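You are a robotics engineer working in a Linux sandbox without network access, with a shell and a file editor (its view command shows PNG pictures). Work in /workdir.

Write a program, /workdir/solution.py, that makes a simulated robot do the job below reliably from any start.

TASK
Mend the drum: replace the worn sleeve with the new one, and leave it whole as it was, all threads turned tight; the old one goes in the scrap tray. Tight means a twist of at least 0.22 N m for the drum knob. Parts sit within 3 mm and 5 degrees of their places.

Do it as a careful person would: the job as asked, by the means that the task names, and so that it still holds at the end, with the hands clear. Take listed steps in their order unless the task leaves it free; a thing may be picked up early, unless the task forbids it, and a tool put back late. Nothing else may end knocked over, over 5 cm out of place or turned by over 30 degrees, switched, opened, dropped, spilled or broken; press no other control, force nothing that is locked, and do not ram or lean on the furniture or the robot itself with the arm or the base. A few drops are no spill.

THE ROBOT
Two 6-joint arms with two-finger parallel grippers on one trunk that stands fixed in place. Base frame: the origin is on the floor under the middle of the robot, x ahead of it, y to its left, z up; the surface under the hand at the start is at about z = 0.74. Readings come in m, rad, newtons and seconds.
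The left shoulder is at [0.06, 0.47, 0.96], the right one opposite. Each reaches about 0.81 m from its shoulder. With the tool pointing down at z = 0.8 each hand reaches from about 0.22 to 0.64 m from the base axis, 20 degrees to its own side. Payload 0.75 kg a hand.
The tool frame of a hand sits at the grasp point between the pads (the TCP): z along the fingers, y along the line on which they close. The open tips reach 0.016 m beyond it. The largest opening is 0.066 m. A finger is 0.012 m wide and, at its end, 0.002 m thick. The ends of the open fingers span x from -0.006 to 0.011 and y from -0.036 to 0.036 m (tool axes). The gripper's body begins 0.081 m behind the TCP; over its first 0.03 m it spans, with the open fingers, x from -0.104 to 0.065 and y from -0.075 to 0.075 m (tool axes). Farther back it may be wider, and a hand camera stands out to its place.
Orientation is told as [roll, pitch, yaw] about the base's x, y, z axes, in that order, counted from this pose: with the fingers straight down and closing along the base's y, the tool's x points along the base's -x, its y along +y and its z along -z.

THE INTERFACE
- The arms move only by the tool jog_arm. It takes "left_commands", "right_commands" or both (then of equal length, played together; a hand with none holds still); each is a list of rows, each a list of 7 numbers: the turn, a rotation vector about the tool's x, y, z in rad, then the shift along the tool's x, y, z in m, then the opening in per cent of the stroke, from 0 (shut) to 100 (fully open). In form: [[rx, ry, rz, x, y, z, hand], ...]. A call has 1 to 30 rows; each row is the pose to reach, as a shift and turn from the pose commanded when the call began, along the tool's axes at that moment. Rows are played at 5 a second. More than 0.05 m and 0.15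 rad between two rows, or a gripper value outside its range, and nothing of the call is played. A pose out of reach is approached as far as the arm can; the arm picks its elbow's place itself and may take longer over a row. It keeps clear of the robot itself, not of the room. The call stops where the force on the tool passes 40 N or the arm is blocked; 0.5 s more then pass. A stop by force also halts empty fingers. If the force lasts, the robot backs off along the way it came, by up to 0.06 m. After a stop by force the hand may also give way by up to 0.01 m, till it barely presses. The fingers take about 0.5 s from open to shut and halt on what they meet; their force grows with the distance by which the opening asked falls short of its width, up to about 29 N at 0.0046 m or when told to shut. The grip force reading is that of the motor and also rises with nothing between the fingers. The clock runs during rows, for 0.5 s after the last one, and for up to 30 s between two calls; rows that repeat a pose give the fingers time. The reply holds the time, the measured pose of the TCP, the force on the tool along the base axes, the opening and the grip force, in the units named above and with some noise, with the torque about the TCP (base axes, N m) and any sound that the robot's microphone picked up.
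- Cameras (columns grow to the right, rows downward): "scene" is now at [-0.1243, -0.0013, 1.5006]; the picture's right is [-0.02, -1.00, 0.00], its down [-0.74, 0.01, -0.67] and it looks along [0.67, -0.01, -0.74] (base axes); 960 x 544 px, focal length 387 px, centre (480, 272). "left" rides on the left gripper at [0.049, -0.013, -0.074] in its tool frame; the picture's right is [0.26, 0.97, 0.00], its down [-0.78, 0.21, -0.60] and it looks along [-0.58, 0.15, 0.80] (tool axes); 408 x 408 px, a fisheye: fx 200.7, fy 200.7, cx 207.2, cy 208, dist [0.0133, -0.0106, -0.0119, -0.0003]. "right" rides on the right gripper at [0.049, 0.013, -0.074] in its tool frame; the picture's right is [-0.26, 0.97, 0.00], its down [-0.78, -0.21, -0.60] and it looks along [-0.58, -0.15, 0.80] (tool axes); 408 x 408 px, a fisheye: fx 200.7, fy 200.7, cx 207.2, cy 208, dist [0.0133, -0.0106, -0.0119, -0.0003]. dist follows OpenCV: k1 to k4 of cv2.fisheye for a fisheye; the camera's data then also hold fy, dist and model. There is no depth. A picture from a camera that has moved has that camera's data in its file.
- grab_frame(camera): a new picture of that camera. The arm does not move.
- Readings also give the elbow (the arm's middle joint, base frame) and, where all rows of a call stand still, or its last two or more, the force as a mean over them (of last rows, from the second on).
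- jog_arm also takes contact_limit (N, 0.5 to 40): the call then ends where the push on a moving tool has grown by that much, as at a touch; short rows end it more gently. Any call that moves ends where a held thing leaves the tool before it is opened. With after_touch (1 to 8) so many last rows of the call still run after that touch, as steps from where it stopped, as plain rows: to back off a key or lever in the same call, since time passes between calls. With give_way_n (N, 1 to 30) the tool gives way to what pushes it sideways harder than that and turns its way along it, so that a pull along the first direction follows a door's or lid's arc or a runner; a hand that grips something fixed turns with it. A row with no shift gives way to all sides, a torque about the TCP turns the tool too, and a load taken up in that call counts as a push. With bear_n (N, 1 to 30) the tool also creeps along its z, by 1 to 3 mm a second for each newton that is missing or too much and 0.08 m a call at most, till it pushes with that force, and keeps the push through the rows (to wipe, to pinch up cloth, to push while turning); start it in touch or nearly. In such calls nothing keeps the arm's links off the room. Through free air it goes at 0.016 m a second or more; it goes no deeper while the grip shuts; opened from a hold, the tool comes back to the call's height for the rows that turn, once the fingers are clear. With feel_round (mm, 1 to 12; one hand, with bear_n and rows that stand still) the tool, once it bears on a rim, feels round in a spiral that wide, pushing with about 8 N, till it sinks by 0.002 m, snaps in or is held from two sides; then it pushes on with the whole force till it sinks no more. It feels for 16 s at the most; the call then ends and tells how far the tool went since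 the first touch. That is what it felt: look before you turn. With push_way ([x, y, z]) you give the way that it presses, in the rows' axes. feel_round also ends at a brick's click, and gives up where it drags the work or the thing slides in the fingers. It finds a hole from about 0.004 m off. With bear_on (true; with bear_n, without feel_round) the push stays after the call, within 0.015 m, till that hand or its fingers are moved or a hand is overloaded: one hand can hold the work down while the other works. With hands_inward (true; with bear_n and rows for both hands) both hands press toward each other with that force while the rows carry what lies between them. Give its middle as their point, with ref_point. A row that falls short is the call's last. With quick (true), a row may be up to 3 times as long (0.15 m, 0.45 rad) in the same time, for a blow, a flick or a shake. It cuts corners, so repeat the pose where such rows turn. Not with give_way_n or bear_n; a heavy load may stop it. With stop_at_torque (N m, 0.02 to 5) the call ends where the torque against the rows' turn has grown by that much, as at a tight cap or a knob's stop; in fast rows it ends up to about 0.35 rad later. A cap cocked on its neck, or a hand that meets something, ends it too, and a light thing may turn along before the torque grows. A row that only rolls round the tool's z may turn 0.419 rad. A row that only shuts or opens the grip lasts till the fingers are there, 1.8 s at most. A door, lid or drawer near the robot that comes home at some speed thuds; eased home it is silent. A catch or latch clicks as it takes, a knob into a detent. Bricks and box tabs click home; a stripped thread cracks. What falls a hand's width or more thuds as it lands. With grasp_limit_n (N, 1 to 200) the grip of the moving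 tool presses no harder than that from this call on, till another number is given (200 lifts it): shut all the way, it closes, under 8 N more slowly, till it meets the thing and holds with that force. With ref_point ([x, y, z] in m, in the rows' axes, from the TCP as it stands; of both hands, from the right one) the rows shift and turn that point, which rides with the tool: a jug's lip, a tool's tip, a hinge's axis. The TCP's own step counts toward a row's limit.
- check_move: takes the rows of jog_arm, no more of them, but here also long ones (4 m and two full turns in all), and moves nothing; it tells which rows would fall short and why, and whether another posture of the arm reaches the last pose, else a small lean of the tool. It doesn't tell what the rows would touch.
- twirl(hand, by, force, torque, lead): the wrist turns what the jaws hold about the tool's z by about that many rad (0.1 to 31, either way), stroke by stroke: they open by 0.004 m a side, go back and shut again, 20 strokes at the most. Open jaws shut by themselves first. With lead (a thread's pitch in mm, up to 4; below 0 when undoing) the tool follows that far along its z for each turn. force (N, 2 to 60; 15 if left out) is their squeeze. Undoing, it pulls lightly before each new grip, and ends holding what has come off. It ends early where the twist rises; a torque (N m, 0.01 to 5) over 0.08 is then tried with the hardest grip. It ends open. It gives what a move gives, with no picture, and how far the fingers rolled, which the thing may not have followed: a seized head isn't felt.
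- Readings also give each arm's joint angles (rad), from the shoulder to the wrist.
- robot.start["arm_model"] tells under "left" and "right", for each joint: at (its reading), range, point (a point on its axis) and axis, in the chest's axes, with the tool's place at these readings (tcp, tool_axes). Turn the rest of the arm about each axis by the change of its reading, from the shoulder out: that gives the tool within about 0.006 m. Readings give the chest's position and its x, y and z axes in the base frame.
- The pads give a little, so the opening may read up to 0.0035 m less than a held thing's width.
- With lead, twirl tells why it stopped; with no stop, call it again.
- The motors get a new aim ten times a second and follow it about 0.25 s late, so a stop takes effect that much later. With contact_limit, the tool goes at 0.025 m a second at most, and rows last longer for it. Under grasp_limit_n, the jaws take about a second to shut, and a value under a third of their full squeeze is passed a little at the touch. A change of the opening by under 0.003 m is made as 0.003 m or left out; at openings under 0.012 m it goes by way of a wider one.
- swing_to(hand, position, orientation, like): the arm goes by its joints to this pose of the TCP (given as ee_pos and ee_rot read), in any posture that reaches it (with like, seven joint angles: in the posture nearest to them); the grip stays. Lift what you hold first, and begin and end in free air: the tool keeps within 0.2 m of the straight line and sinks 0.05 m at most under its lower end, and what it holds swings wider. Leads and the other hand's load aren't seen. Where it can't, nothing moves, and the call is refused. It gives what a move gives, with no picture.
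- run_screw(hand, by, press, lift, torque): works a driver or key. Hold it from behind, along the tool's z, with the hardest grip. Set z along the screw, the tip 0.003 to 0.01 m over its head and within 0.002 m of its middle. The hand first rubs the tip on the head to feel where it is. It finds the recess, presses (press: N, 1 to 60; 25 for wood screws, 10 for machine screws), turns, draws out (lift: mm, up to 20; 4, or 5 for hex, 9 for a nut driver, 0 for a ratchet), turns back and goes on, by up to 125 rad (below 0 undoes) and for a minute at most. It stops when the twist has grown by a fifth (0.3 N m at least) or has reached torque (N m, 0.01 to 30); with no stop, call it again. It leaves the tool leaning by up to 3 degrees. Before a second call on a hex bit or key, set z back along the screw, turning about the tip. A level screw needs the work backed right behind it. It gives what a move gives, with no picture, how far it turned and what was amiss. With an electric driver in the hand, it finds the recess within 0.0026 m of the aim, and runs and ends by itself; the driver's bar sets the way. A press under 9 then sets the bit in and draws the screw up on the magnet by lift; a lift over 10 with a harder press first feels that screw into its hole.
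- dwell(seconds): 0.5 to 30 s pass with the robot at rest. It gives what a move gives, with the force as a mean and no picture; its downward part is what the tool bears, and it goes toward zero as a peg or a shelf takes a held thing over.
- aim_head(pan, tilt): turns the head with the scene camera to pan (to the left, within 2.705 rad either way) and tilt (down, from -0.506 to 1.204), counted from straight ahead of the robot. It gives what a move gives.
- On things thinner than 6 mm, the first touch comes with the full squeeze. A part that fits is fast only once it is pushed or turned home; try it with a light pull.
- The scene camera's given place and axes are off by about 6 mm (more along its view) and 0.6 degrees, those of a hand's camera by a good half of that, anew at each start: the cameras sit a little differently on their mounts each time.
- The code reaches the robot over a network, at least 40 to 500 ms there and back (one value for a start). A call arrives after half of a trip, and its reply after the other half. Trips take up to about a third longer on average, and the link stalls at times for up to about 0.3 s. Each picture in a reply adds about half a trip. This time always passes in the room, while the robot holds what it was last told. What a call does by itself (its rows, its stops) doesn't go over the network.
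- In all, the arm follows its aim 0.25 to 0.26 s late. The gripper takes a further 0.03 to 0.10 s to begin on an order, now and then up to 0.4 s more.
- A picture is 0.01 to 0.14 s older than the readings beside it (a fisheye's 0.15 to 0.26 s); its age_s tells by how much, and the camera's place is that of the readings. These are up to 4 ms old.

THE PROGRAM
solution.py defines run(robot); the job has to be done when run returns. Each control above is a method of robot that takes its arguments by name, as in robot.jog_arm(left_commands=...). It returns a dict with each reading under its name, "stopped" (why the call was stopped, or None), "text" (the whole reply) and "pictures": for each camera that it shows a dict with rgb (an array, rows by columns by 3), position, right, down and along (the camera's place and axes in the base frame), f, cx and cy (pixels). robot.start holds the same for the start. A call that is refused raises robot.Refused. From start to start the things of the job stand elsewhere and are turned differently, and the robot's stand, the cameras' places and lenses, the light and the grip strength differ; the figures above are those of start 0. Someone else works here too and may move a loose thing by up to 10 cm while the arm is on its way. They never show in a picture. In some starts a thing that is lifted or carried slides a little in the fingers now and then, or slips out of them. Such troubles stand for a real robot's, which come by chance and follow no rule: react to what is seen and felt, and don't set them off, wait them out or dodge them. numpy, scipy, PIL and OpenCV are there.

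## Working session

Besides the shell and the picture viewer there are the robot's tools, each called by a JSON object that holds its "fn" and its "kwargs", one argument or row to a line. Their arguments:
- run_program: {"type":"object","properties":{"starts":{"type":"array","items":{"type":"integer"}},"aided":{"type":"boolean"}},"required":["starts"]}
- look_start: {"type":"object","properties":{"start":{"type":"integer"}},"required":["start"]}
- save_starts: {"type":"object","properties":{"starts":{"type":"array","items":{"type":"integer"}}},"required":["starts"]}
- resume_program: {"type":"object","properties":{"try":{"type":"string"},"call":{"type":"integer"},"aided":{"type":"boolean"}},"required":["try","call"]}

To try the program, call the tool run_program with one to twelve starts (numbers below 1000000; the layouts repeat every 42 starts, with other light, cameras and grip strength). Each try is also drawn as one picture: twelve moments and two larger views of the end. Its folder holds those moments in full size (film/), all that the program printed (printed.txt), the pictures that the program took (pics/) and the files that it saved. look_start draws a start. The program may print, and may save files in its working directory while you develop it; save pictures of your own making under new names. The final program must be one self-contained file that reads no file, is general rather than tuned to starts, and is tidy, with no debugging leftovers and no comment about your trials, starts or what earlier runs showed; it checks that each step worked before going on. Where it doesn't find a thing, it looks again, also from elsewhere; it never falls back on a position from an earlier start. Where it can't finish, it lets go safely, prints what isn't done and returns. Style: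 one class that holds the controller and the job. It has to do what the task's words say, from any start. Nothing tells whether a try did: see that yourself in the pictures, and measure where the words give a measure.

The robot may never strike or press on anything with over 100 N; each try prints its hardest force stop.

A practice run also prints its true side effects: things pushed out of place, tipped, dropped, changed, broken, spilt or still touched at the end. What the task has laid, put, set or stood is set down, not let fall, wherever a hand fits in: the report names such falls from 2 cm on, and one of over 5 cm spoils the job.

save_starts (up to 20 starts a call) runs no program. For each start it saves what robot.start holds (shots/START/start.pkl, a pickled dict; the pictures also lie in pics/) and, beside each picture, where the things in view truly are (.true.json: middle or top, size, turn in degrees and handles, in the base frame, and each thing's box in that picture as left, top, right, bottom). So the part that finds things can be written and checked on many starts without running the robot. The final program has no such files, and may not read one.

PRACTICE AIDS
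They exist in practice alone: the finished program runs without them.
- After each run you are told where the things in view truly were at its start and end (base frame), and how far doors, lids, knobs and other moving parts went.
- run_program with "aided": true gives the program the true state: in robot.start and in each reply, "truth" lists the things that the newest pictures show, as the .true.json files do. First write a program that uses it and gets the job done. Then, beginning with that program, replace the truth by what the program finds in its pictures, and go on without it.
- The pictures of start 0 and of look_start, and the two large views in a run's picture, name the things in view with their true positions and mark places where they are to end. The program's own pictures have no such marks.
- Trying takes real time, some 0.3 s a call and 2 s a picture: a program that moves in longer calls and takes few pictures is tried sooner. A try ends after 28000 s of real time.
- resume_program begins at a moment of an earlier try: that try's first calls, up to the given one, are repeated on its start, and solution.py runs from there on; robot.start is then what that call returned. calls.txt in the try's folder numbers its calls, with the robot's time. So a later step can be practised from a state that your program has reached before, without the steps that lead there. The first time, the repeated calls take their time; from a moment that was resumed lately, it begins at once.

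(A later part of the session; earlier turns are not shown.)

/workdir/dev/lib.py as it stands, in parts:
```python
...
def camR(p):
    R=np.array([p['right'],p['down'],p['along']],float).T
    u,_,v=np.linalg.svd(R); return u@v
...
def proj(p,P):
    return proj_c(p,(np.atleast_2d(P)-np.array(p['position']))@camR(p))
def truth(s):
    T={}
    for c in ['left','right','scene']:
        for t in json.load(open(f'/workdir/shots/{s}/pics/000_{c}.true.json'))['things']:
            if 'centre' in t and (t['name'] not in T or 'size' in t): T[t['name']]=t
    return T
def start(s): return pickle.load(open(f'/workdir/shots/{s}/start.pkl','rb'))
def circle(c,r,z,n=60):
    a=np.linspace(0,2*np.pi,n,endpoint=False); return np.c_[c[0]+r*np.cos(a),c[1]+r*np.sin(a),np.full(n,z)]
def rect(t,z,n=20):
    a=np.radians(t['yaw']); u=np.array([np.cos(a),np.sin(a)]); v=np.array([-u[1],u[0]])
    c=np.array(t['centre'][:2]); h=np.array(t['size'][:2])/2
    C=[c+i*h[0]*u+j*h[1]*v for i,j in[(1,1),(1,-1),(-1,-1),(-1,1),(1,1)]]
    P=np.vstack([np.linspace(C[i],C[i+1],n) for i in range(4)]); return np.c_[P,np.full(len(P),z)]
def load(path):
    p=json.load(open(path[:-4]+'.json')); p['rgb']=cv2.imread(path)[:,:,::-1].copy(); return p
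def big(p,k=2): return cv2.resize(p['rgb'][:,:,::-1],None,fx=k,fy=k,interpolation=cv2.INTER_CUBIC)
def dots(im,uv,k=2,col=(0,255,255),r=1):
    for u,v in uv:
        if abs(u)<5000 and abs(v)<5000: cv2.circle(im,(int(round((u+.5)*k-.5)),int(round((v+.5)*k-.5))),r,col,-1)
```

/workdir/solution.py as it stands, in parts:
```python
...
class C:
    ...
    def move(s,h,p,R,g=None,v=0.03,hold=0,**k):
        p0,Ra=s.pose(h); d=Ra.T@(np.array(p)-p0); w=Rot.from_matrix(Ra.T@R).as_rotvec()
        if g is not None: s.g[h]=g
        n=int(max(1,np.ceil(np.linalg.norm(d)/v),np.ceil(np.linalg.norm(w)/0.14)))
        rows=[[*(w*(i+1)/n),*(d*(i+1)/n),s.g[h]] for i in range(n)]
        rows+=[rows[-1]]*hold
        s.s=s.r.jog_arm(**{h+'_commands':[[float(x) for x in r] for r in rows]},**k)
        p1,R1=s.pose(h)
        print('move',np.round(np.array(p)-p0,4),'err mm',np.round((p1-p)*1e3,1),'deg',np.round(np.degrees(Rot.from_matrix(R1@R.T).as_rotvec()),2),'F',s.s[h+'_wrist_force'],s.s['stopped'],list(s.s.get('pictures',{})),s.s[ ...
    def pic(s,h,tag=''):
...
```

View /workdir/runs/003_start0/film.png

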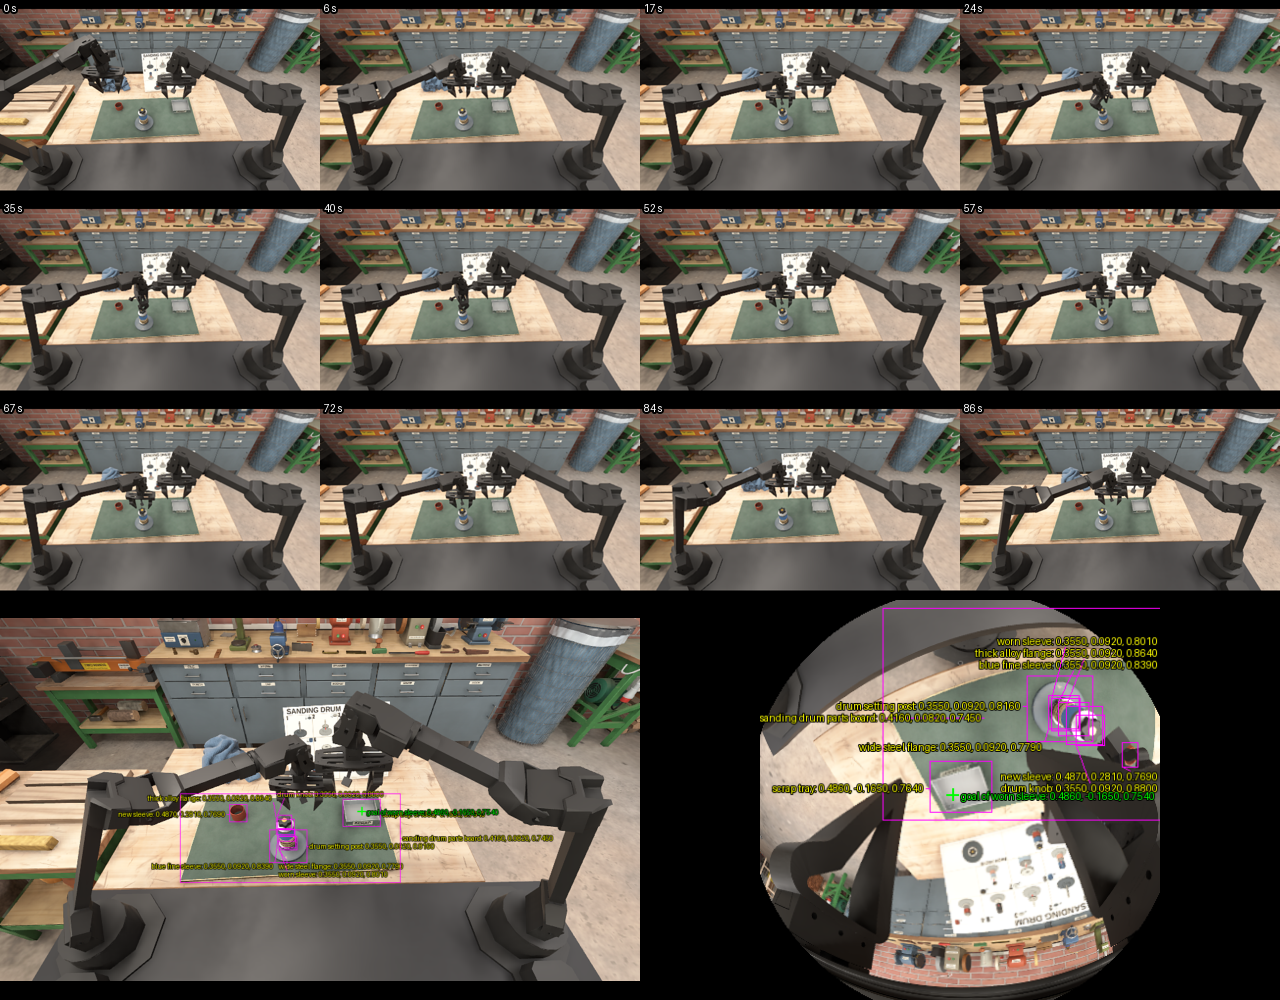

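```bash
cd /workdir; ls runs/003_start0/pics/*png | xargs -n1 basename | tr '\n' ' '; cat > dev/mont.py <<'E'
import sys,cv2,numpy as np,glob
# mont.py dir cols scale n1 n2 ...
d=sys.argv[1];cols=int(sys.argv[2]);k=float(sys.argv[3]);ims=[]
for n in sys.argv[4:]:
    for f in sorted(glob.glob(f'{d}/pics/{int(n):03d}_*.png'))[:1]:
        im=cv2.imread(f)
        if im.shape[1]!=408: im=cv2.resize(im[:,208:752],(408,408))
        im=cv2.resize(im,None,fx=k,fy=k,interpolation=cv2.INTER_CUBIC); cv2.putText(im,n,(5,25),0,0.8,(0,255,255),2); ims.append(im)
while len(ims)%cols: ims.append(ims[0]*0)
cv2.imwrite('/workdir/v/z.png',np.vstack([np.hstack(ims[i:i+cols]) for i in range(0,len(ims),cols)]))
E
python3 dev/mont.py runs/003_start0 3 1.5 5 10 17 23 28 35
```

```text
000_left.png 000_right.png 000_scene.png 005_left.png 008_left.png 010_left.png 012_left.png 014_left.png 017_left.png 019_left.png 023_left.png 028_left.png 031_left.png 035_left.png 038_left.png 042_left.png 045_left.png 049_left.png 052_left.png 056_left.png 059_left.png 063_left.png 107_left.png 109_left.png 112_left.png 114_left.png 
```

View /workdir/v/z.png

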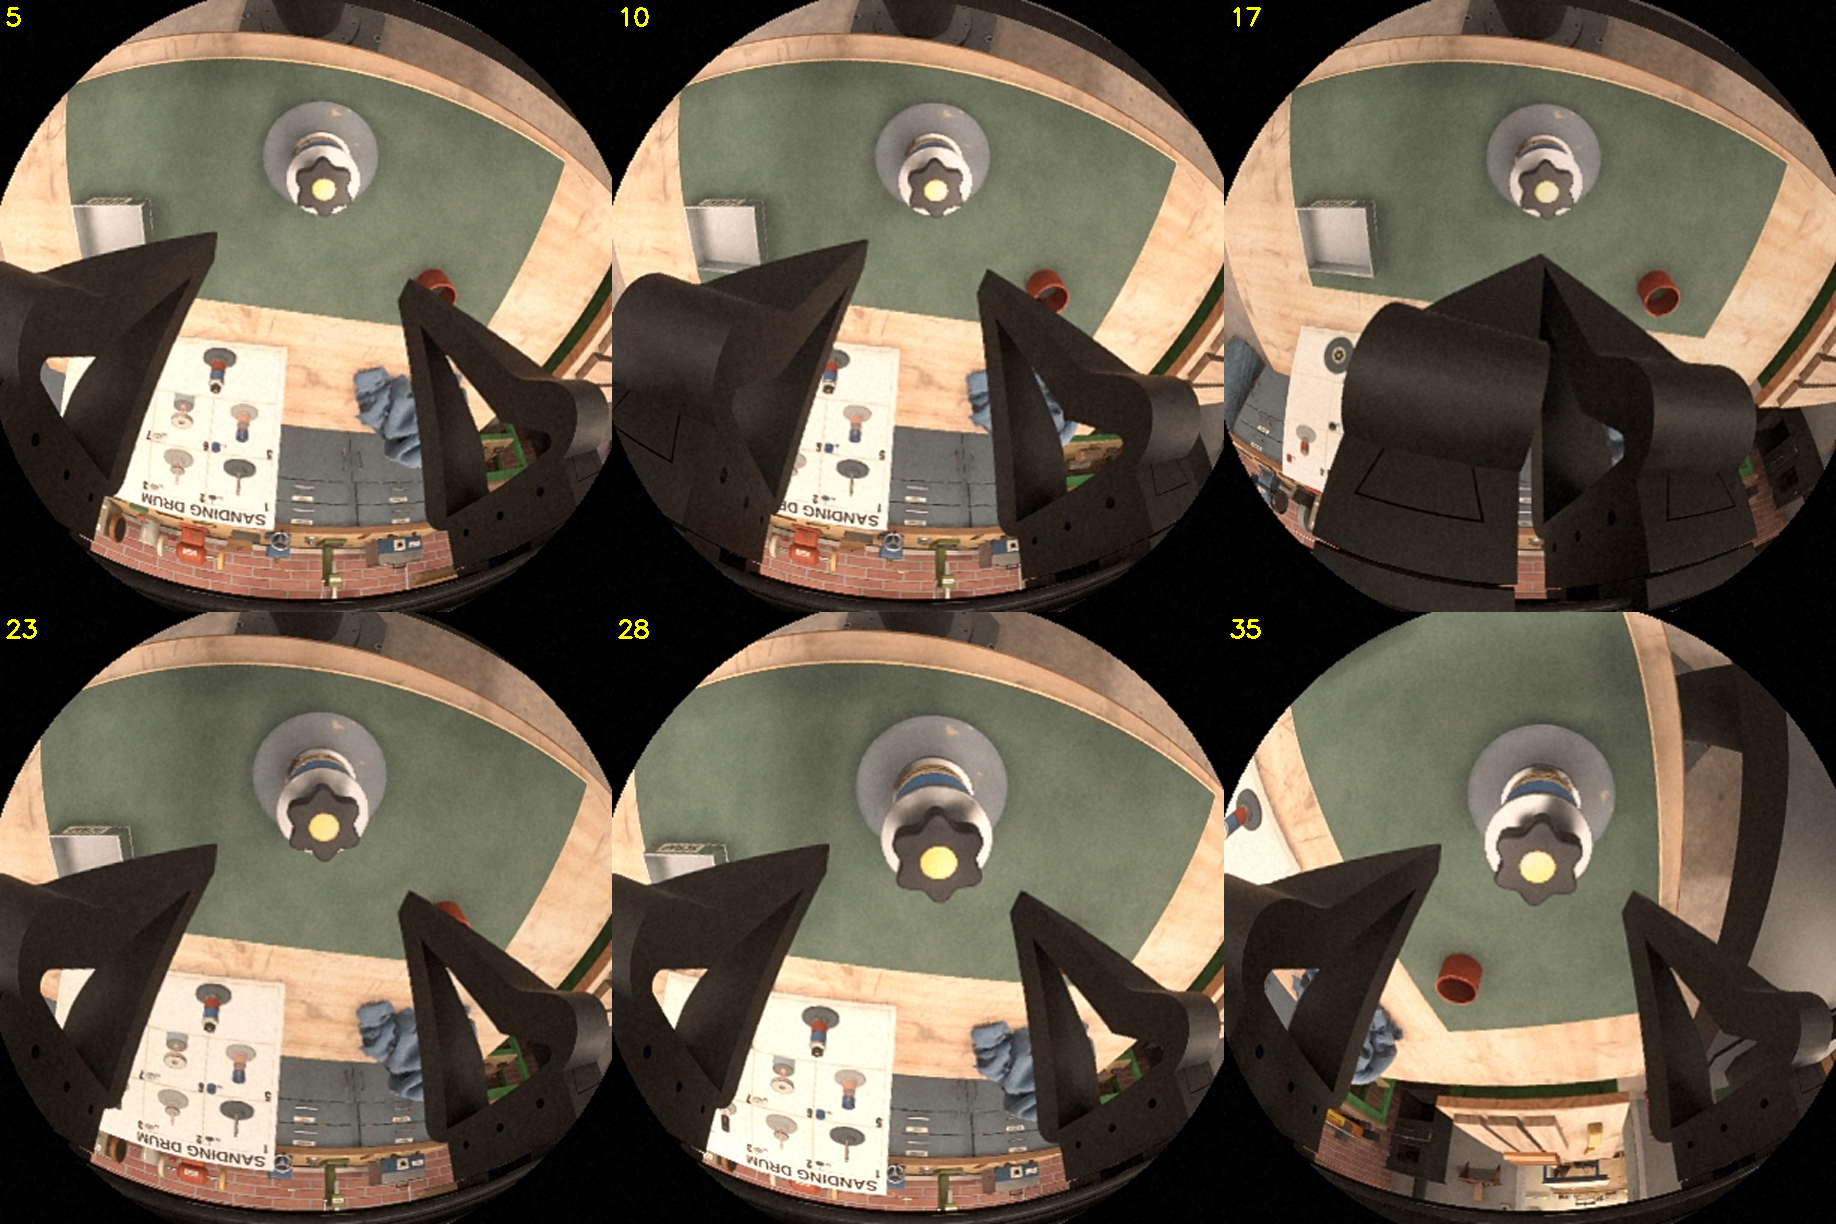

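```bash
cd /workdir; cat > dev/fit.py <<'E'
import sys; sys.path.insert(0,'/workdir/dev')
from lib import *
from scipy.optimize import least_squares
from scipy.ndimage import map_coordinates, gaussian_filter
def feats(p):
    x=gaussian_filter(p['rgb'].astype(np.float32),(0.6,0.6,0)); return x
def sample(x,uv):
    sh=uv.shape[:-1]; m=uv.reshape(-1,1,2).astype(np.float32)
    return np.stack([map_coordinates(x[...,c],[m[:,0,1],m[:,0,0]],order=1,mode='nearest') for c in range(3)],-1).reshape(*sh,3)
def green(c): return (c[...,1]-np.maximum(c[...,0],c[...,2]))/(c.sum(-1)/3+10)>0.05
def search(x,uv,nrm,W,test=None):
    t=np.arange(-W-2,W+2.01,0.5); S=sample(x,uv[:,None]+t[None,:,None]*nrm[:,None])
    G=np.linalg.norm(S[:,5:-3]-S[:,3:-5],axis=-1); tt=t[4:-4]
    Gm=G.copy()
    if test is not None: Gm=G*test(S[:,:-8],S[:,8:])
    j=np.clip(Gm.argmax(1),1,len(tt)-2); i=np.arange(len(uv))
    a,b,c=G[i,j-1],G[i,j],G[i,j+1]; off=np.clip(0.5*(a-c)/(a-2*b+c-1e-6),-1,1)
    return uv+(tt[j]+0.5*off)[:,None]*nrm,(Gm[i,j]>5)&(b>=a)&(b>=c)
def curves(T,g):
    c=g[:2]; out=[]
    out.append((circle(c,.062,g[2]),circle(c,.063,g[2]),lambda a,b:green(b)&~green(a)&(a.sum(-1)>200)&(a.sum(-1)<560)))
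    out.append((circle(c,g[3],.892,24),circle(c,g[3]+.001,.892,24),lambda a,b:a.sum(-1)>b.sum(-1)+100))
    m=dict(T['sanding drum parts board']); m['centre']=g[4:6]; m['yaw']=g[6]*100; m['size']=g[7:9]
    P=rect(m,.75,40); m['size']=g[7:9]+.002; a=np.radians(m['yaw']); u=np.array([np.cos(a),np.sin(a),0]); v=np.array([-u[1],u[0],0])
    out.append((P,P+.001*np.repeat([u,-v,-u,v],40,0),lambda a,b:green(a)&(b[...,0]>a[...,0]+50)))
    return out
def posed(p,d):
    q=dict(p); R=Rot.from_rotvec(d[3:]).as_matrix()@camR(p); q['position']=np.array(p['position'])+d[:3]; q['right'],q['down'],q['along']=R.T; return q
def normals(q,P,Q):
    t=np.cross(Q-P,[0,0,1]); uv=proj(q,P); d=proj(q,P+t)-uv; n=np.c_[-d[:,1],d[:,0]]; n/=np.linalg.norm(n,axis=1)[:,None]+1e-12
    n*=np.sign(((proj(q,Q)-uv)*n).sum(1))[:,None]; return uv,n
def g0(T):
    m=T['sanding drum parts board']; return np.r_[T['drum setting post']['centre'][:2],.76,.008,m['centre'][:2],m['yaw']/100,.68,.33]
def match(p,x,d,T,g,W):
    q=posed(p,d); M=[]
    for P,Q,test in curves(T,g):
        uv,n=normals(q,P,Q); e,ok=search(x,uv,n,W,test); ok&=np.hypot(uv[:,0]-207,uv[:,1]-208)<200; M.append((e,n,ok))
    return M
def resid(p,d,T,g,M):
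    q=posed(p,d); return np.concatenate([((proj(q,P[ok])-e[ok])*n[ok]).sum(1) for (P,_,_),(e,n,ok) in zip(curves(T,g),M) if ok.any()])
def fitone(p,T,g,d=None):
    x=feats(p); d=np.zeros(6) if d is None else d
    for W in(18,10,5,3):
        M=match(p,x,d,T,g,W); d=least_squares(lambda d:np.r_[resid(p,d,T,g,M),d[:3]/0.02],d,loss='cauchy',f_scale=W/4,x_scale=0.01).x
    return d,x
if __name__=='__main__':
    L=pickle.load(open(sys.argv[1]+'/log.pkl','rb')); T=truth(int(sys.argv[2])); g=g0(T)
    L=[l for l in L if l['tag']!='g']
    ps=[l['pictures']['left'] for l in L]; F=[fitone(p,T,g) for p in ps]; D=np.array([f[0] for f in F])
    for it in range(2):
        Ms=[match(p,f[1],d,T,g,3) for p,f,d in zip(ps,F,D)]
        def fun(z):
            gg=np.r_[g[:2],z[:7]]; return np.concatenate([resid(p,z[7+6*i:13+6*i],T,gg,Ms[i]) for i,p in enumerate(ps)]+[[(gg[6]-g0(T)[6])*1e3]])
        r=least_squares(fun,np.r_[g[2:],D.ravel()],loss='cauchy',f_scale=0.5,x_scale=0.01,max_nfev=15); g=np.r_[g[:2],r.x[:7]]; D=r.x[7:].reshape(-1,6)
    print(g.round(4),np.median(abs(r.fun)))
    np.set_printoptions(suppress=True,linewidth=200)
    for l,p,d in zip(L,ps,D):
        tcp=np.array(l['prev']['left_ee_pos']); e=d[:3]+(Rot.from_rotvec(d[3:]).as_matrix()-np.eye(3))@(tcp-p['position'])
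        print(tcp,l['prev']['left_ee_rot'],'cam',(d[:3]*1e3).round(1),'tcp',(e*1e3).round(1),np.degrees(d[3:]).round(2),l['prev']['left_wrist_force'])
    ims=[]
    for i in(0,2,4):
        im=big(ps[i],1.5); dots(im,proj(posed(ps[i],D[i]),np.vstack([c[0] for c in curves(T,g)])),1.5); ims.append(im)
    cv2.imwrite('/workdir/v/z.png',np.hstack(ims))
    pickle.dump((g,D),open('/tmp/D.pkl','wb'))
E
time python3 dev/fit.py runs/003_start0 0
```

```text
[ 0.355   0.092   0.759   0.0077  0.4251  0.0823 -0.88    0.68    0.3254] 0.10471974412852636
[0.356  0.091  1.0195] [-0.004, -0.004, 0.002] cam [-0.3 -0.4 -0. ] tcp [ 0.4 -0.1  0.5] [-2.48 -1.25  4.02] [-3.6, 5.7, -1.9]
[0.3555 0.0925 0.9689] [0.0, -0.005, -0.002] cam [-4.2 -6.3 -2.1] tcp [-1.3 -7.9 -0.4] [ 1.05 -1.71 -3.38] [5.2, -4.2, 6.7]
[0.3542 0.0918 0.9331] [0.002, 0.007, -0.002] cam [-9.   2.3 -2.9] tcp [-3.9 -6.4 -0.3] [-0.08 -2.94 -9.7 ] [4.1, -7.0, 6.0]
[0.3547 0.093  0.9354] [0.01, -0.001, 0.6] cam [ 11.9 -15.3   0.6] tcp [-0.  -7.7  0.8] [-0.01 -0.53 16.78] [-7.6, 9.9, -7.0]
[0.355  0.0922 0.9369] [0.007, -0.005, 1.201] cam [-3.6 41.9 21.1] tcp [-16.1  -3.3   6. ] [-21.63 -25.94  95.46] [2.5, -2.4, -6.0]
[0.3558 0.0912 0.9408] [-0.009, 0.0, 0.602] cam [ 36.  -18.9   0. ] tcp [ 5.4 -5.8  0.4] [ 0.38 -0.32 39.07] [15.4, -19.2, 1.8]
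[0.354  0.093  0.9411] [0.004, 0.003, -0.002] cam [-9.   4.6 -2.7] tcp [-3.8 -5.2 -0.1] [-1.18 -3.03 -9.3 ] [-4.0, 5.4, -6.8]
[0.3557 0.0914 0.9413] [-0.004, -0.009, -0.6] cam [-4.7 -4.6 -0.8] tcp [-2.9 -6.7  0.9] [ 1.04 -2.4  -4.08] [4.1, -5.9, -1.6]
[0.3553 0.0926 0.9418] [0.004, 0.0, -1.206] cam [-4.  -6.3  1.8] tcp [-2.5 -5.9  2.2] [ 1.36 -2.64 -2.7 ] [-3.5, 4.8, -2.9]
[0.3559 0.0921 0.9423] [0.005, 0.0, -1.801] cam [-0.6 -4.5  1.8] tcp [-1.8 -4.9  2. ] [-0.2  -2.63 -5.26] [-3.2, 3.5, 0.5]
[0.3554 0.0907 0.9421] [0.0, -0.01, -1.199] cam [ 25.7 -49.4 -81.5] tcp [ -6.9 -15.4 -96.7] [ 30.33   5.35 -52.73] [-3.1, 3.0, 1.3]
[0.3545 0.092  0.9407] [-0.002, 0.002, -0.595] cam [-5.3 -0.3 -1.6] tcp [-3.  -4.4  1. ] [-1.94 -2.35 -1.93] [2.4, -3.2, 5.4]
[0.3554 0.0916 0.9396] [-0.001, -0.003, 0.004] cam [-5.6 -4.3 -1.6] tcp [-2.4 -6.6  0.2] [-0.07 -2.1  -2.5 ] [-2.0, 1.4, 2.8]
[0.3057 0.0907 0.9444] [0.025, 0.012, 0.002] cam [ 19.2   1.7 -39.4] tcp [ 26.8  -4.8 -35. ] [-27.66 -10.86  32.12] [12.3, -18.3, -0.1]
[0.3527 0.1421 0.9606] [-0.002, 0.007, -0.004] cam [-2.   0.1  1.1] tcp [ 0.7 -4.9  2.2] [ 0.31 -1.18 -6.35] [14.3, -17.0, 1.8]
[0.4042 0.0934 0.9744] [-0.021, -0.017, 0.002] cam [-0.3 -2.2  1. ] tcp [-17.4  30.7   4.1] [-0.07 -4.23 44.1 ] [-17.5, 18.4, -7.5]
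[0.3576 0.0444 0.9583] [-0.002, 0.0, 0.0] cam [ 11.9 -15.6  -4.8] tcp [12.1 -3.5 -1.5] [-0.08 -3.95 14.46] [-15.1, 22.9, -7.2]
real	0m11.000s
user	0m13.056s
sys	0m0.100s
```

View /workdir/v/z.png

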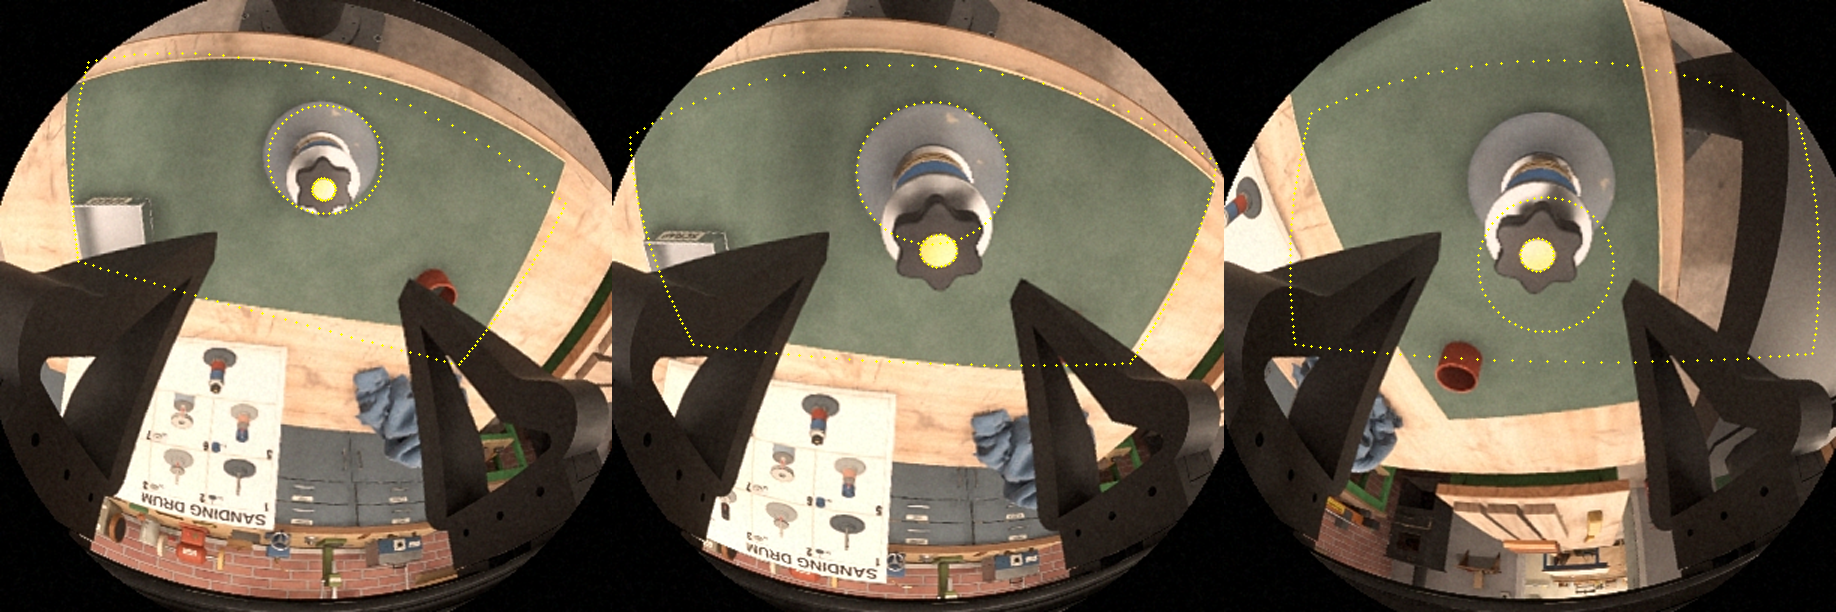

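```bash
cd /workdir; python3 - <<'E'
import cv2,numpy as np
im=cv2.imread('runs/003_start0/pics/028_left.png')
print(im[25:45,200,::-1].tolist()); print(im[225:245,215,::-1].tolist())
cv2.imwrite('v/y.png',cv2.resize(im[15:245,120:310],None,fx=5,fy=5,interpolation=cv2.INTER_CUBIC))
E
```

```text
[[214, 163, 124], [205, 155, 118], [201, 153, 114], [198, 152, 112], [197, 152, 113], [194, 149, 114], [187, 146, 109], [180, 143, 106], [168, 130, 91], [207, 166, 126], [209, 179, 140], [108, 92, 63], [97, 93, 73], [98, 100, 82], [99, 102, 84], [96, 99, 81], [93, 96, 79], [96, 97, 82], [101, 102, 86], [98, 98, 81]]
[[141, 141, 117], [143, 144, 118], [143, 143, 118], [142, 143, 119], [140, 142, 117], [137, 140, 116], [136, 140, 114], [138, 139, 114], [139, 138, 115], [139, 141, 116], [141, 144, 118], [137, 139, 114], [137, 138, 115], [136, 136, 113], [138, 137, 110], [135, 132, 102], [178, 160, 126], [244, 216, 175], [253, 217, 176], [248, 215, 173]]
```

View /workdir/v/y.png

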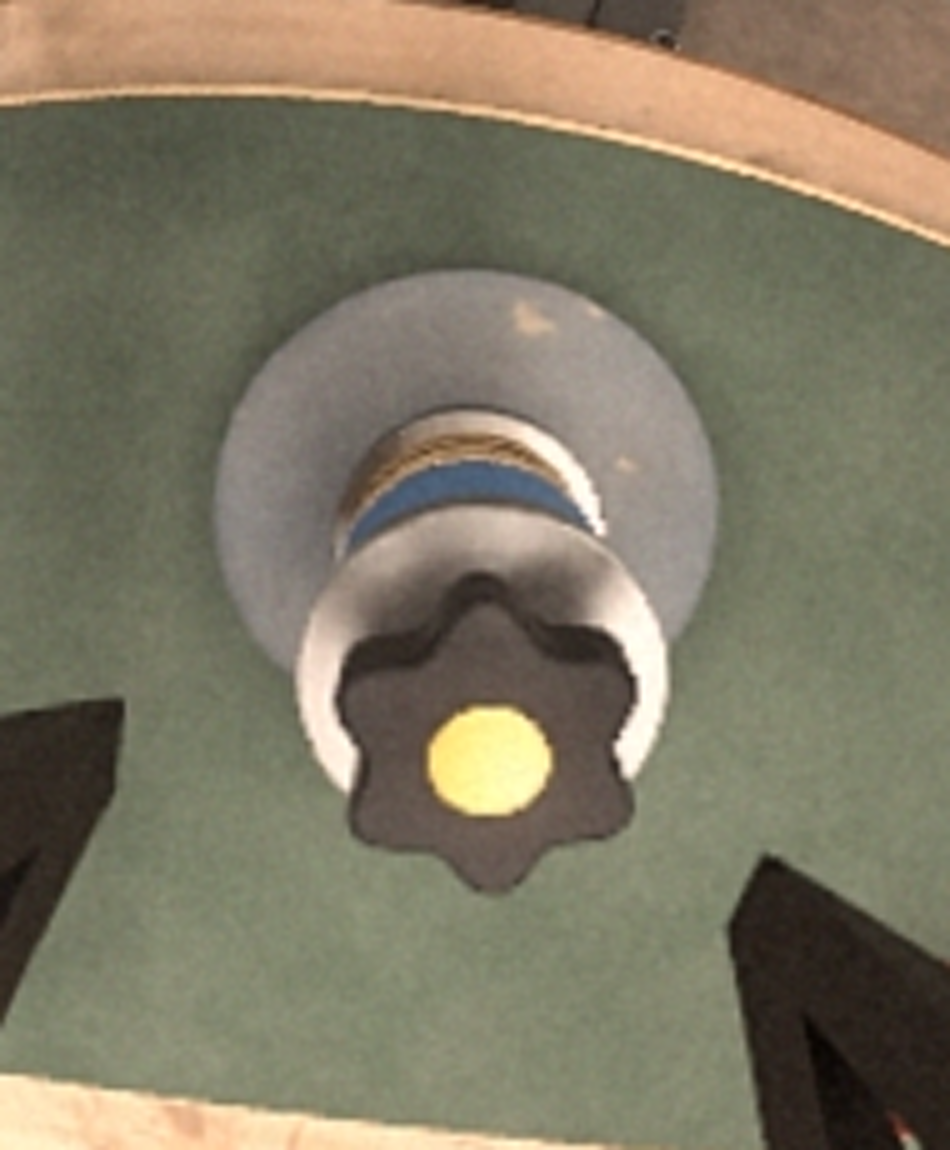

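```bash
cd /workdir; sed -i 's/^def green(c):.*/def green(c): return 2*np.log(c[...,1]+5)-np.log(c[...,0]+5)-np.log(c[...,2]+5)>0.11/' dev/fit.py; time python3 dev/fit.py runs/003_start0 0
```

```text
[ 0.355   0.092   0.7585  0.0076  0.4161  0.082  -0.88    0.6767  0.3248] 0.10386708143172589
[0.356  0.091  1.0195] [-0.004, -0.004, 0.002] cam [-6.4 -3.1 -1.5] tcp [-2.8 -6.1  0.5] [ 0.04 -2.34 -3.48] [-3.6, 5.7, -1.9]
[0.3555 0.0925 0.9689] [0.0, -0.005, -0.002] cam [-6.1 -3.3 -1.7] tcp [-2.4 -6.6  0.3] [ 0.03 -2.32 -3.78] [5.2, -4.2, 6.7]
[0.3542 0.0918 0.9331] [0.002, 0.007, -0.002] cam [-6.3 -3.3 -2.5] tcp [-2.6 -6.7 -0.5] [ 0.02 -2.31 -3.93] [4.1, -7.0, 6.0]
[0.3547 0.093  0.9354] [0.01, -0.001, 0.6] cam [-8.1 -4.4 -2.5] tcp [-2.9 -6.6 -1.2] [ 0.12 -2.06 -3.9 ] [-7.6, 9.9, -7.0]
[0.355  0.0922 0.9369] [0.007, -0.005, 1.201] cam [-7.8 -7.1 -0.4] tcp [-1.9 -7.8 -0.2] [-0.09 -1.99 -3.78] [2.5, -2.4, -6.0]
[0.3558 0.0912 0.9408] [-0.009, 0.0, 0.602] cam [-7.3 -5.3 -1.7] tcp [-2.1 -7.7 -0.3] [-0.02 -2.21 -3.86] [15.4, -19.2, 1.8]
[0.354  0.093  0.9411] [0.004, 0.003, -0.002] cam [-6.4 -3.1 -2.4] tcp [-2.6 -6.5 -0.4] [ 0.01 -2.31 -3.94] [-4.0, 5.4, -6.8]
[0.3557 0.0914 0.9413] [-0.004, -0.009, -0.6] cam [-4.1 -2.6 -2.5] tcp [-2.3 -5.9 -0.5] [-0.02 -2.43 -3.89] [4.1, -5.9, -1.6]
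[0.3553 0.0926 0.9418] [0.004, 0.0, -1.206] cam [-2.4 -3.4 -1.6] tcp [-1.8 -5.4 -0.3] [-0.09 -2.53 -3.69] [-3.5, 4.8, -2.9]
[0.3559 0.0921 0.9423] [0.005, 0.0, -1.801] cam [-1.1 -5.3 -0.6] tcp [-1.4 -5.7 -0.3] [-0.24 -2.42 -3.86] [-3.2, 3.5, 0.5]
[0.3554 0.0907 0.9421] [0.0, -0.01, -1.199] cam [-2.4 -3.5 -1.7] tcp [-2.  -5.6 -0.3] [-0.09 -2.53 -3.87] [-3.1, 3.0, 1.3]
[0.3545 0.092  0.9407] [-0.002, 0.002, -0.595] cam [-4.5 -2.7 -2.5] tcp [-2.7 -6.1 -0.5] [-0.04 -2.41 -3.99] [2.4, -3.2, 5.4]
[0.3554 0.0916 0.9396] [-0.001, -0.003, 0.004] cam [-6.3 -3.1 -2.5] tcp [-2.5 -6.6 -0.5] [ 0.06 -2.31 -4.02] [-2.0, 1.4, 2.8]
[0.3057 0.0907 0.9444] [0.025, 0.012, 0.002] cam [-7.2 -3.3 -2.4] tcp [-3.4 -6.9 -0.5] [-0.22 -2.25 -3.97] [12.3, -18.3, -0.1]
[0.3527 0.1421 0.9606] [-0.002, 0.007, -0.004] cam [-5.6 -1.9 -2. ] tcp [-1.9 -5.1  0.1] [ 0.13 -2.31 -3.96] [14.3, -17.0, 1.8]
[0.4042 0.0934 0.9744] [-0.021, -0.017, 0.002] cam [-5.5 -3.3 -1.7] tcp [-2.  -6.2  0.4] [ 0.3  -2.31 -3.7 ] [-17.5, 18.4, -7.5]
[0.3576 0.0444 0.9583] [-0.002, 0.0, 0.0] cam [-7.1 -3.9 -2.1] tcp [-3.5 -7.1 -0.1] [-0.05 -2.31 -3.64] [-15.1, 22.9, -7.2]
real	0m11.833s
user	0m13.713s
sys	0m0.104s
```

```bash
cd /workdir; cat > solution.py <<'E'
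import numpy as np, pickle
from scipy.spatial.transform import Rotation as Rot
R0=np.diag([-1.,1,-1])
def rot(rpy): return Rot.from_euler('xyz',rpy).as_matrix()@R0
def fk(m,q):
    R=np.eye(3);t=np.zeros(3)
    for i in range(7):
        a=np.array(m['axis'][i]);n=np.linalg.norm(a)
        if n<.5: continue
        Q=Rot.from_rotvec(a/n*(q[i]-m['at'][i])).as_matrix();c=np.array(m['point'][i])
        t=t+R@(c-Q@c);R=R@Q
    return R@m['tcp']+t+[0,0,.96],R@Rot.from_matrix(np.array(m['tool_axes']).T).as_matrix()
def run(robot):
    m=robot.start['arm_model']['left']; log=[]
    q0=np.array([0.8,0.43,0,1.15,0,1.56,0.3]); p,R=fk(m,q0)
    s=robot.swing_to(hand='left',position=p.tolist(),orientation=Rot.from_matrix(R@R0).as_euler('xyz').tolist())
    print(s['text'])
    cur=[p,R,q0]
    def go(q,tag,n=1,hold=0):
        rows=[]
        for i in range(n):
            p,R=fk(m,cur[2]+(q-cur[2])*(i+1)/n); rows.append([*map(float,Rot.from_matrix(cur[1].T@R).as_rotvec()),*map(float,cur[1].T@(p-cur[0])),100])
        s=robot.jog_arm(left_commands=rows+rows[-1:]*hold); cur[:]=p,R,q.copy()
        log.append((tag,q.copy(),{k:v for k,v in s.items() if k!='pictures'}))
    for i in range(4): go(q0,'hold',hold=3)
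    for j in (0,1,3,4,5,6):
        q=q0.copy()
        for sg in [1]*9+[-1]*14+[1]*5:
            q[j]+=sg*0.003; go(q,f'j{j}')
    for j in (0,1,3,4,5):
        for d,n in((0.06,3),(-0.06,3),(0.06,12),(-0.06,12)):
            q[j]+=d; go(q,f'b{j}',n); go(q,'hold',hold=4)
    for i in range(4): go(q0,'hold',hold=20)
    pickle.dump((m,log),open('log.pkl','wb'))
E
```

```text
(no output)
```

{"fn": "run_program", "kwargs": {
  "starts": [0,7],
  "aided": true
}}

```text
start 0: the program ran to its end; ended at 251 s after 217 calls; force stops 0; side effects: none; picture: runs/004_start0/film.png
truly, at the start (base frame, m): drum setting post middle [0.355, 0.092, 0.816], turned -106.0 degrees; wide steel flange middle [0.355, 0.092, 0.779], turned -106.0 degrees; new sleeve middle [0.487, 0.281, 0.769], turned -104.0 degrees; blue fine sleeve middle [0.355, 0.092, 0.839], turned -106.0 degrees; thick alloy flange middle [0.355, 0.092, 0.864], turned -106.0 degrees; drum knob middle [0.355, 0.092, 0.88], turned -106.0 degrees; worn sleeve middle [0.355, 0.092, 0.801], turned -106.0 degrees; scrap tray top [0.486, -0.165, 0.754], turned -88.0 degrees; scrap tray middle [0.486, -0.165, 0.764], turned -88.0 degrees; sanding drum parts board middle [0.416, 0.082, 0.745], turned -88.0 degrees
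truly, at the end (base frame, m): drum setting post middle [0.355, 0.092, 0.816], turned -106.0 degrees; wide steel flange middle [0.355, 0.092, 0.779], turned -106.0 degrees; new sleeve middle [0.487, 0.281, 0.769], turned -104.0 degrees; blue fine sleeve middle [0.355, 0.092, 0.839], turned -106.0 degrees; thick alloy flange middle [0.355, 0.092, 0.864], turned -106.0 degrees; drum knob middle [0.355, 0.092, 0.88], turned -106.0 degrees; worn sleeve middle [0.355, 0.092, 0.801], turned -106.0 degrees; scrap tray top [0.486, -0.165, 0.754], turned -88.0 degrees; sanding drum parts board middle [0.416, 0.082, 0.745], turned -88.0 degrees; scrap tray middle [0.486, -0.165, 0.764], turned -88.0 degrees
time: 1.3
left_ee_pos: [0.3898, 0.1281, 0.9992]
left_ee_rot: [0.005, 0.019, -0.497]
left_wrist_force: [-14.9, 12.9, -4.6]
left_torque: [0.23, 0.31, 0.02]
left_width: 0.0661
left_grasp_force: 0.0
left_joint angles: [0.803, 0.429, 0.0, 1.169, 0.002, 1.562, 0.305]
left_elbow: [0.1838, 0.3411, 1.208]
right_ee_pos: [0.2791, -0.0796, 1.0862]
right_ee_rot: [-0.01, 0.007, 0.002]
right_wrist_force: [-4.6, -7.5, -6.0]
right_torque: [0.29, -0.17, -0.01]
right_width: 0.0661
right_grasp_force: 0.0
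right_joint angles: [1.058, 0.344, 0.0, 1.014, 0.002, 1.798, 1.056]
right_elbow: [0.1371, -0.333, 1.222]
chest position: [-0.0001, -0.0, 0.96]
chest axes: [[1.0, 0.0, 0.0], [0.0, 1.0, 0.0], [0.0, 0.0, 1.0]]
head pan, tilt: [-0.016, 0.838]

start 7: the program ran to its end; ended at 278 s after 217 calls; force stops 0; side effects: none; picture: runs/004_start7/film.png
truly, at the start (base frame, m): drum setting post middle [0.317, 0.21, 0.816], turned -38.0 degrees; wide steel flange middle [0.317, 0.21, 0.779], turned -38.0 degrees; new sleeve middle [0.383, 0.416, 0.769], turned -94.0 degrees; blue fine sleeve middle [0.317, 0.21, 0.839], turned -38.0 degrees; thick alloy flange middle [0.317, 0.21, 0.864], turned -38.0 degrees; drum knob middle [0.317, 0.21, 0.88], turned -38.0 degrees; worn sleeve middle [0.317, 0.21, 0.801], turned -38.0 degrees; scrap tray top [0.374, -0.064, 0.754], turned -90.0 degrees
truly, at the end (base frame, m): drum setting post middle [0.317, 0.21, 0.816], turned -38.0 degrees; wide steel flange middle [0.317, 0.21, 0.779], turned -38.0 degrees; new sleeve middle [0.383, 0.416, 0.769], turned -94.0 degrees; blue fine sleeve middle [0.317, 0.21, 0.839], turned -38.0 degrees; thick alloy flange middle [0.317, 0.21, 0.864], turned -38.0 degrees; drum knob middle [0.317, 0.21, 0.88], turned -38.0 degrees; worn sleeve middle [0.317, 0.21, 0.801], turned -38.0 degrees; scrap tray top [0.374, -0.064, 0.754], turned -90.0 degrees; sanding drum parts board middle [0.313, 0.185, 0.745], turned -90.0 degrees; scrap tray middle [0.374, -0.064, 0.764], turned -90.0 degrees; sanding drum leaflet middle [0.663, 0.072, 0.873], turned -96.0 degrees
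time: 1.6
left_ee_pos: [0.3927, 0.1297, 1.0001]
left_ee_rot: [0.008, 0.017, -0.499]
left_wrist_force: [-12.8, 14.2, -4.6]
left_torque: [0.22, 0.23, -0.06]
left_width: 0.0659
left_grasp_force: 0.0
left_joint angles: [0.798, 0.433, 0.0, 1.164, -0.003, 1.564, 0.298]
left_elbow: [0.185, 0.3411, 1.2068]
right_ee_pos: [0.3953, -0.471, 1.0357]
right_ee_rot: [0.0, 0.012, 0.0]
right_wrist_force: [-0.3, 1.4, 1.6]
right_torque: [-0.1, 0.16, -0.01]
right_width: 0.0659
right_grasp_force: 0.0
right_joint angles: [-0.002, -0.068, 0.0, 1.733, 0.0, 1.489, -0.003]
right_elbow: [0.0991, -0.4699, 1.263]
chest position: [0.0001, 0.0001, 0.9599]
chest axes: [[1.0, -0.0001, 0.0], [0.0001, 1.0, 0.0], [0.0, 0.0, 1.0]]
head pan, tilt: [0.187, 0.838]
```

```bash
cd /workdir; python3 -c "import matplotlib; print(matplotlib.__version__)"; cat > /tmp/c.py <<'E'
import pickle,numpy as np,cv2
W=1800;im=np.full((6*170,W,3),255,np.uint8)
for run,col in(('004_start0',(0,0,255)),('004_start7',(255,0,0))):
    m,log=pickle.load(open(f'/workdir/runs/{run}/log.pkl','rb'))
    C=np.array([l[1] for l in log]);Q=np.array([l[2]['left_joint angles'] for l in log])
    for k,j in enumerate((0,1,3,4,5,6)):
        y0=85+170*k
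        for g in range(-20,21,10): cv2.line(im,(0,y0-g*3),(W,y0-g*3),(200,200,200) if g else (0,0,0))
        x=np.arange(len(C))*8+20
        cv2.polylines(im,[np.c_[x,y0-np.clip((C[:,j]-C[0,j])*1000,-80,80)].astype(np.int32)],False,(0,160,0))
        pts=np.c_[x,y0-(Q[:,j]-C[:,j])*3000].astype(np.int32)
        cv2.polylines(im,[pts],False,col)
        for p in pts: cv2.circle(im,tuple(map(int,p)),2,col,-1)
        cv2.putText(im,f'j{j}',(0,y0-60),0,.6,(0,0,0))
cv2.imwrite('/workdir/v/z.png',im)
E
python3 /tmp/c.py
```

```text
Traceback (most recent call last):
  File "<string>", line 1, in <module>
    import matplotlib; print(matplotlib.__version__)
    ^^^^^^^^^^^^^^^^^
ModuleNotFoundError: No module named 'matplotlib'
```

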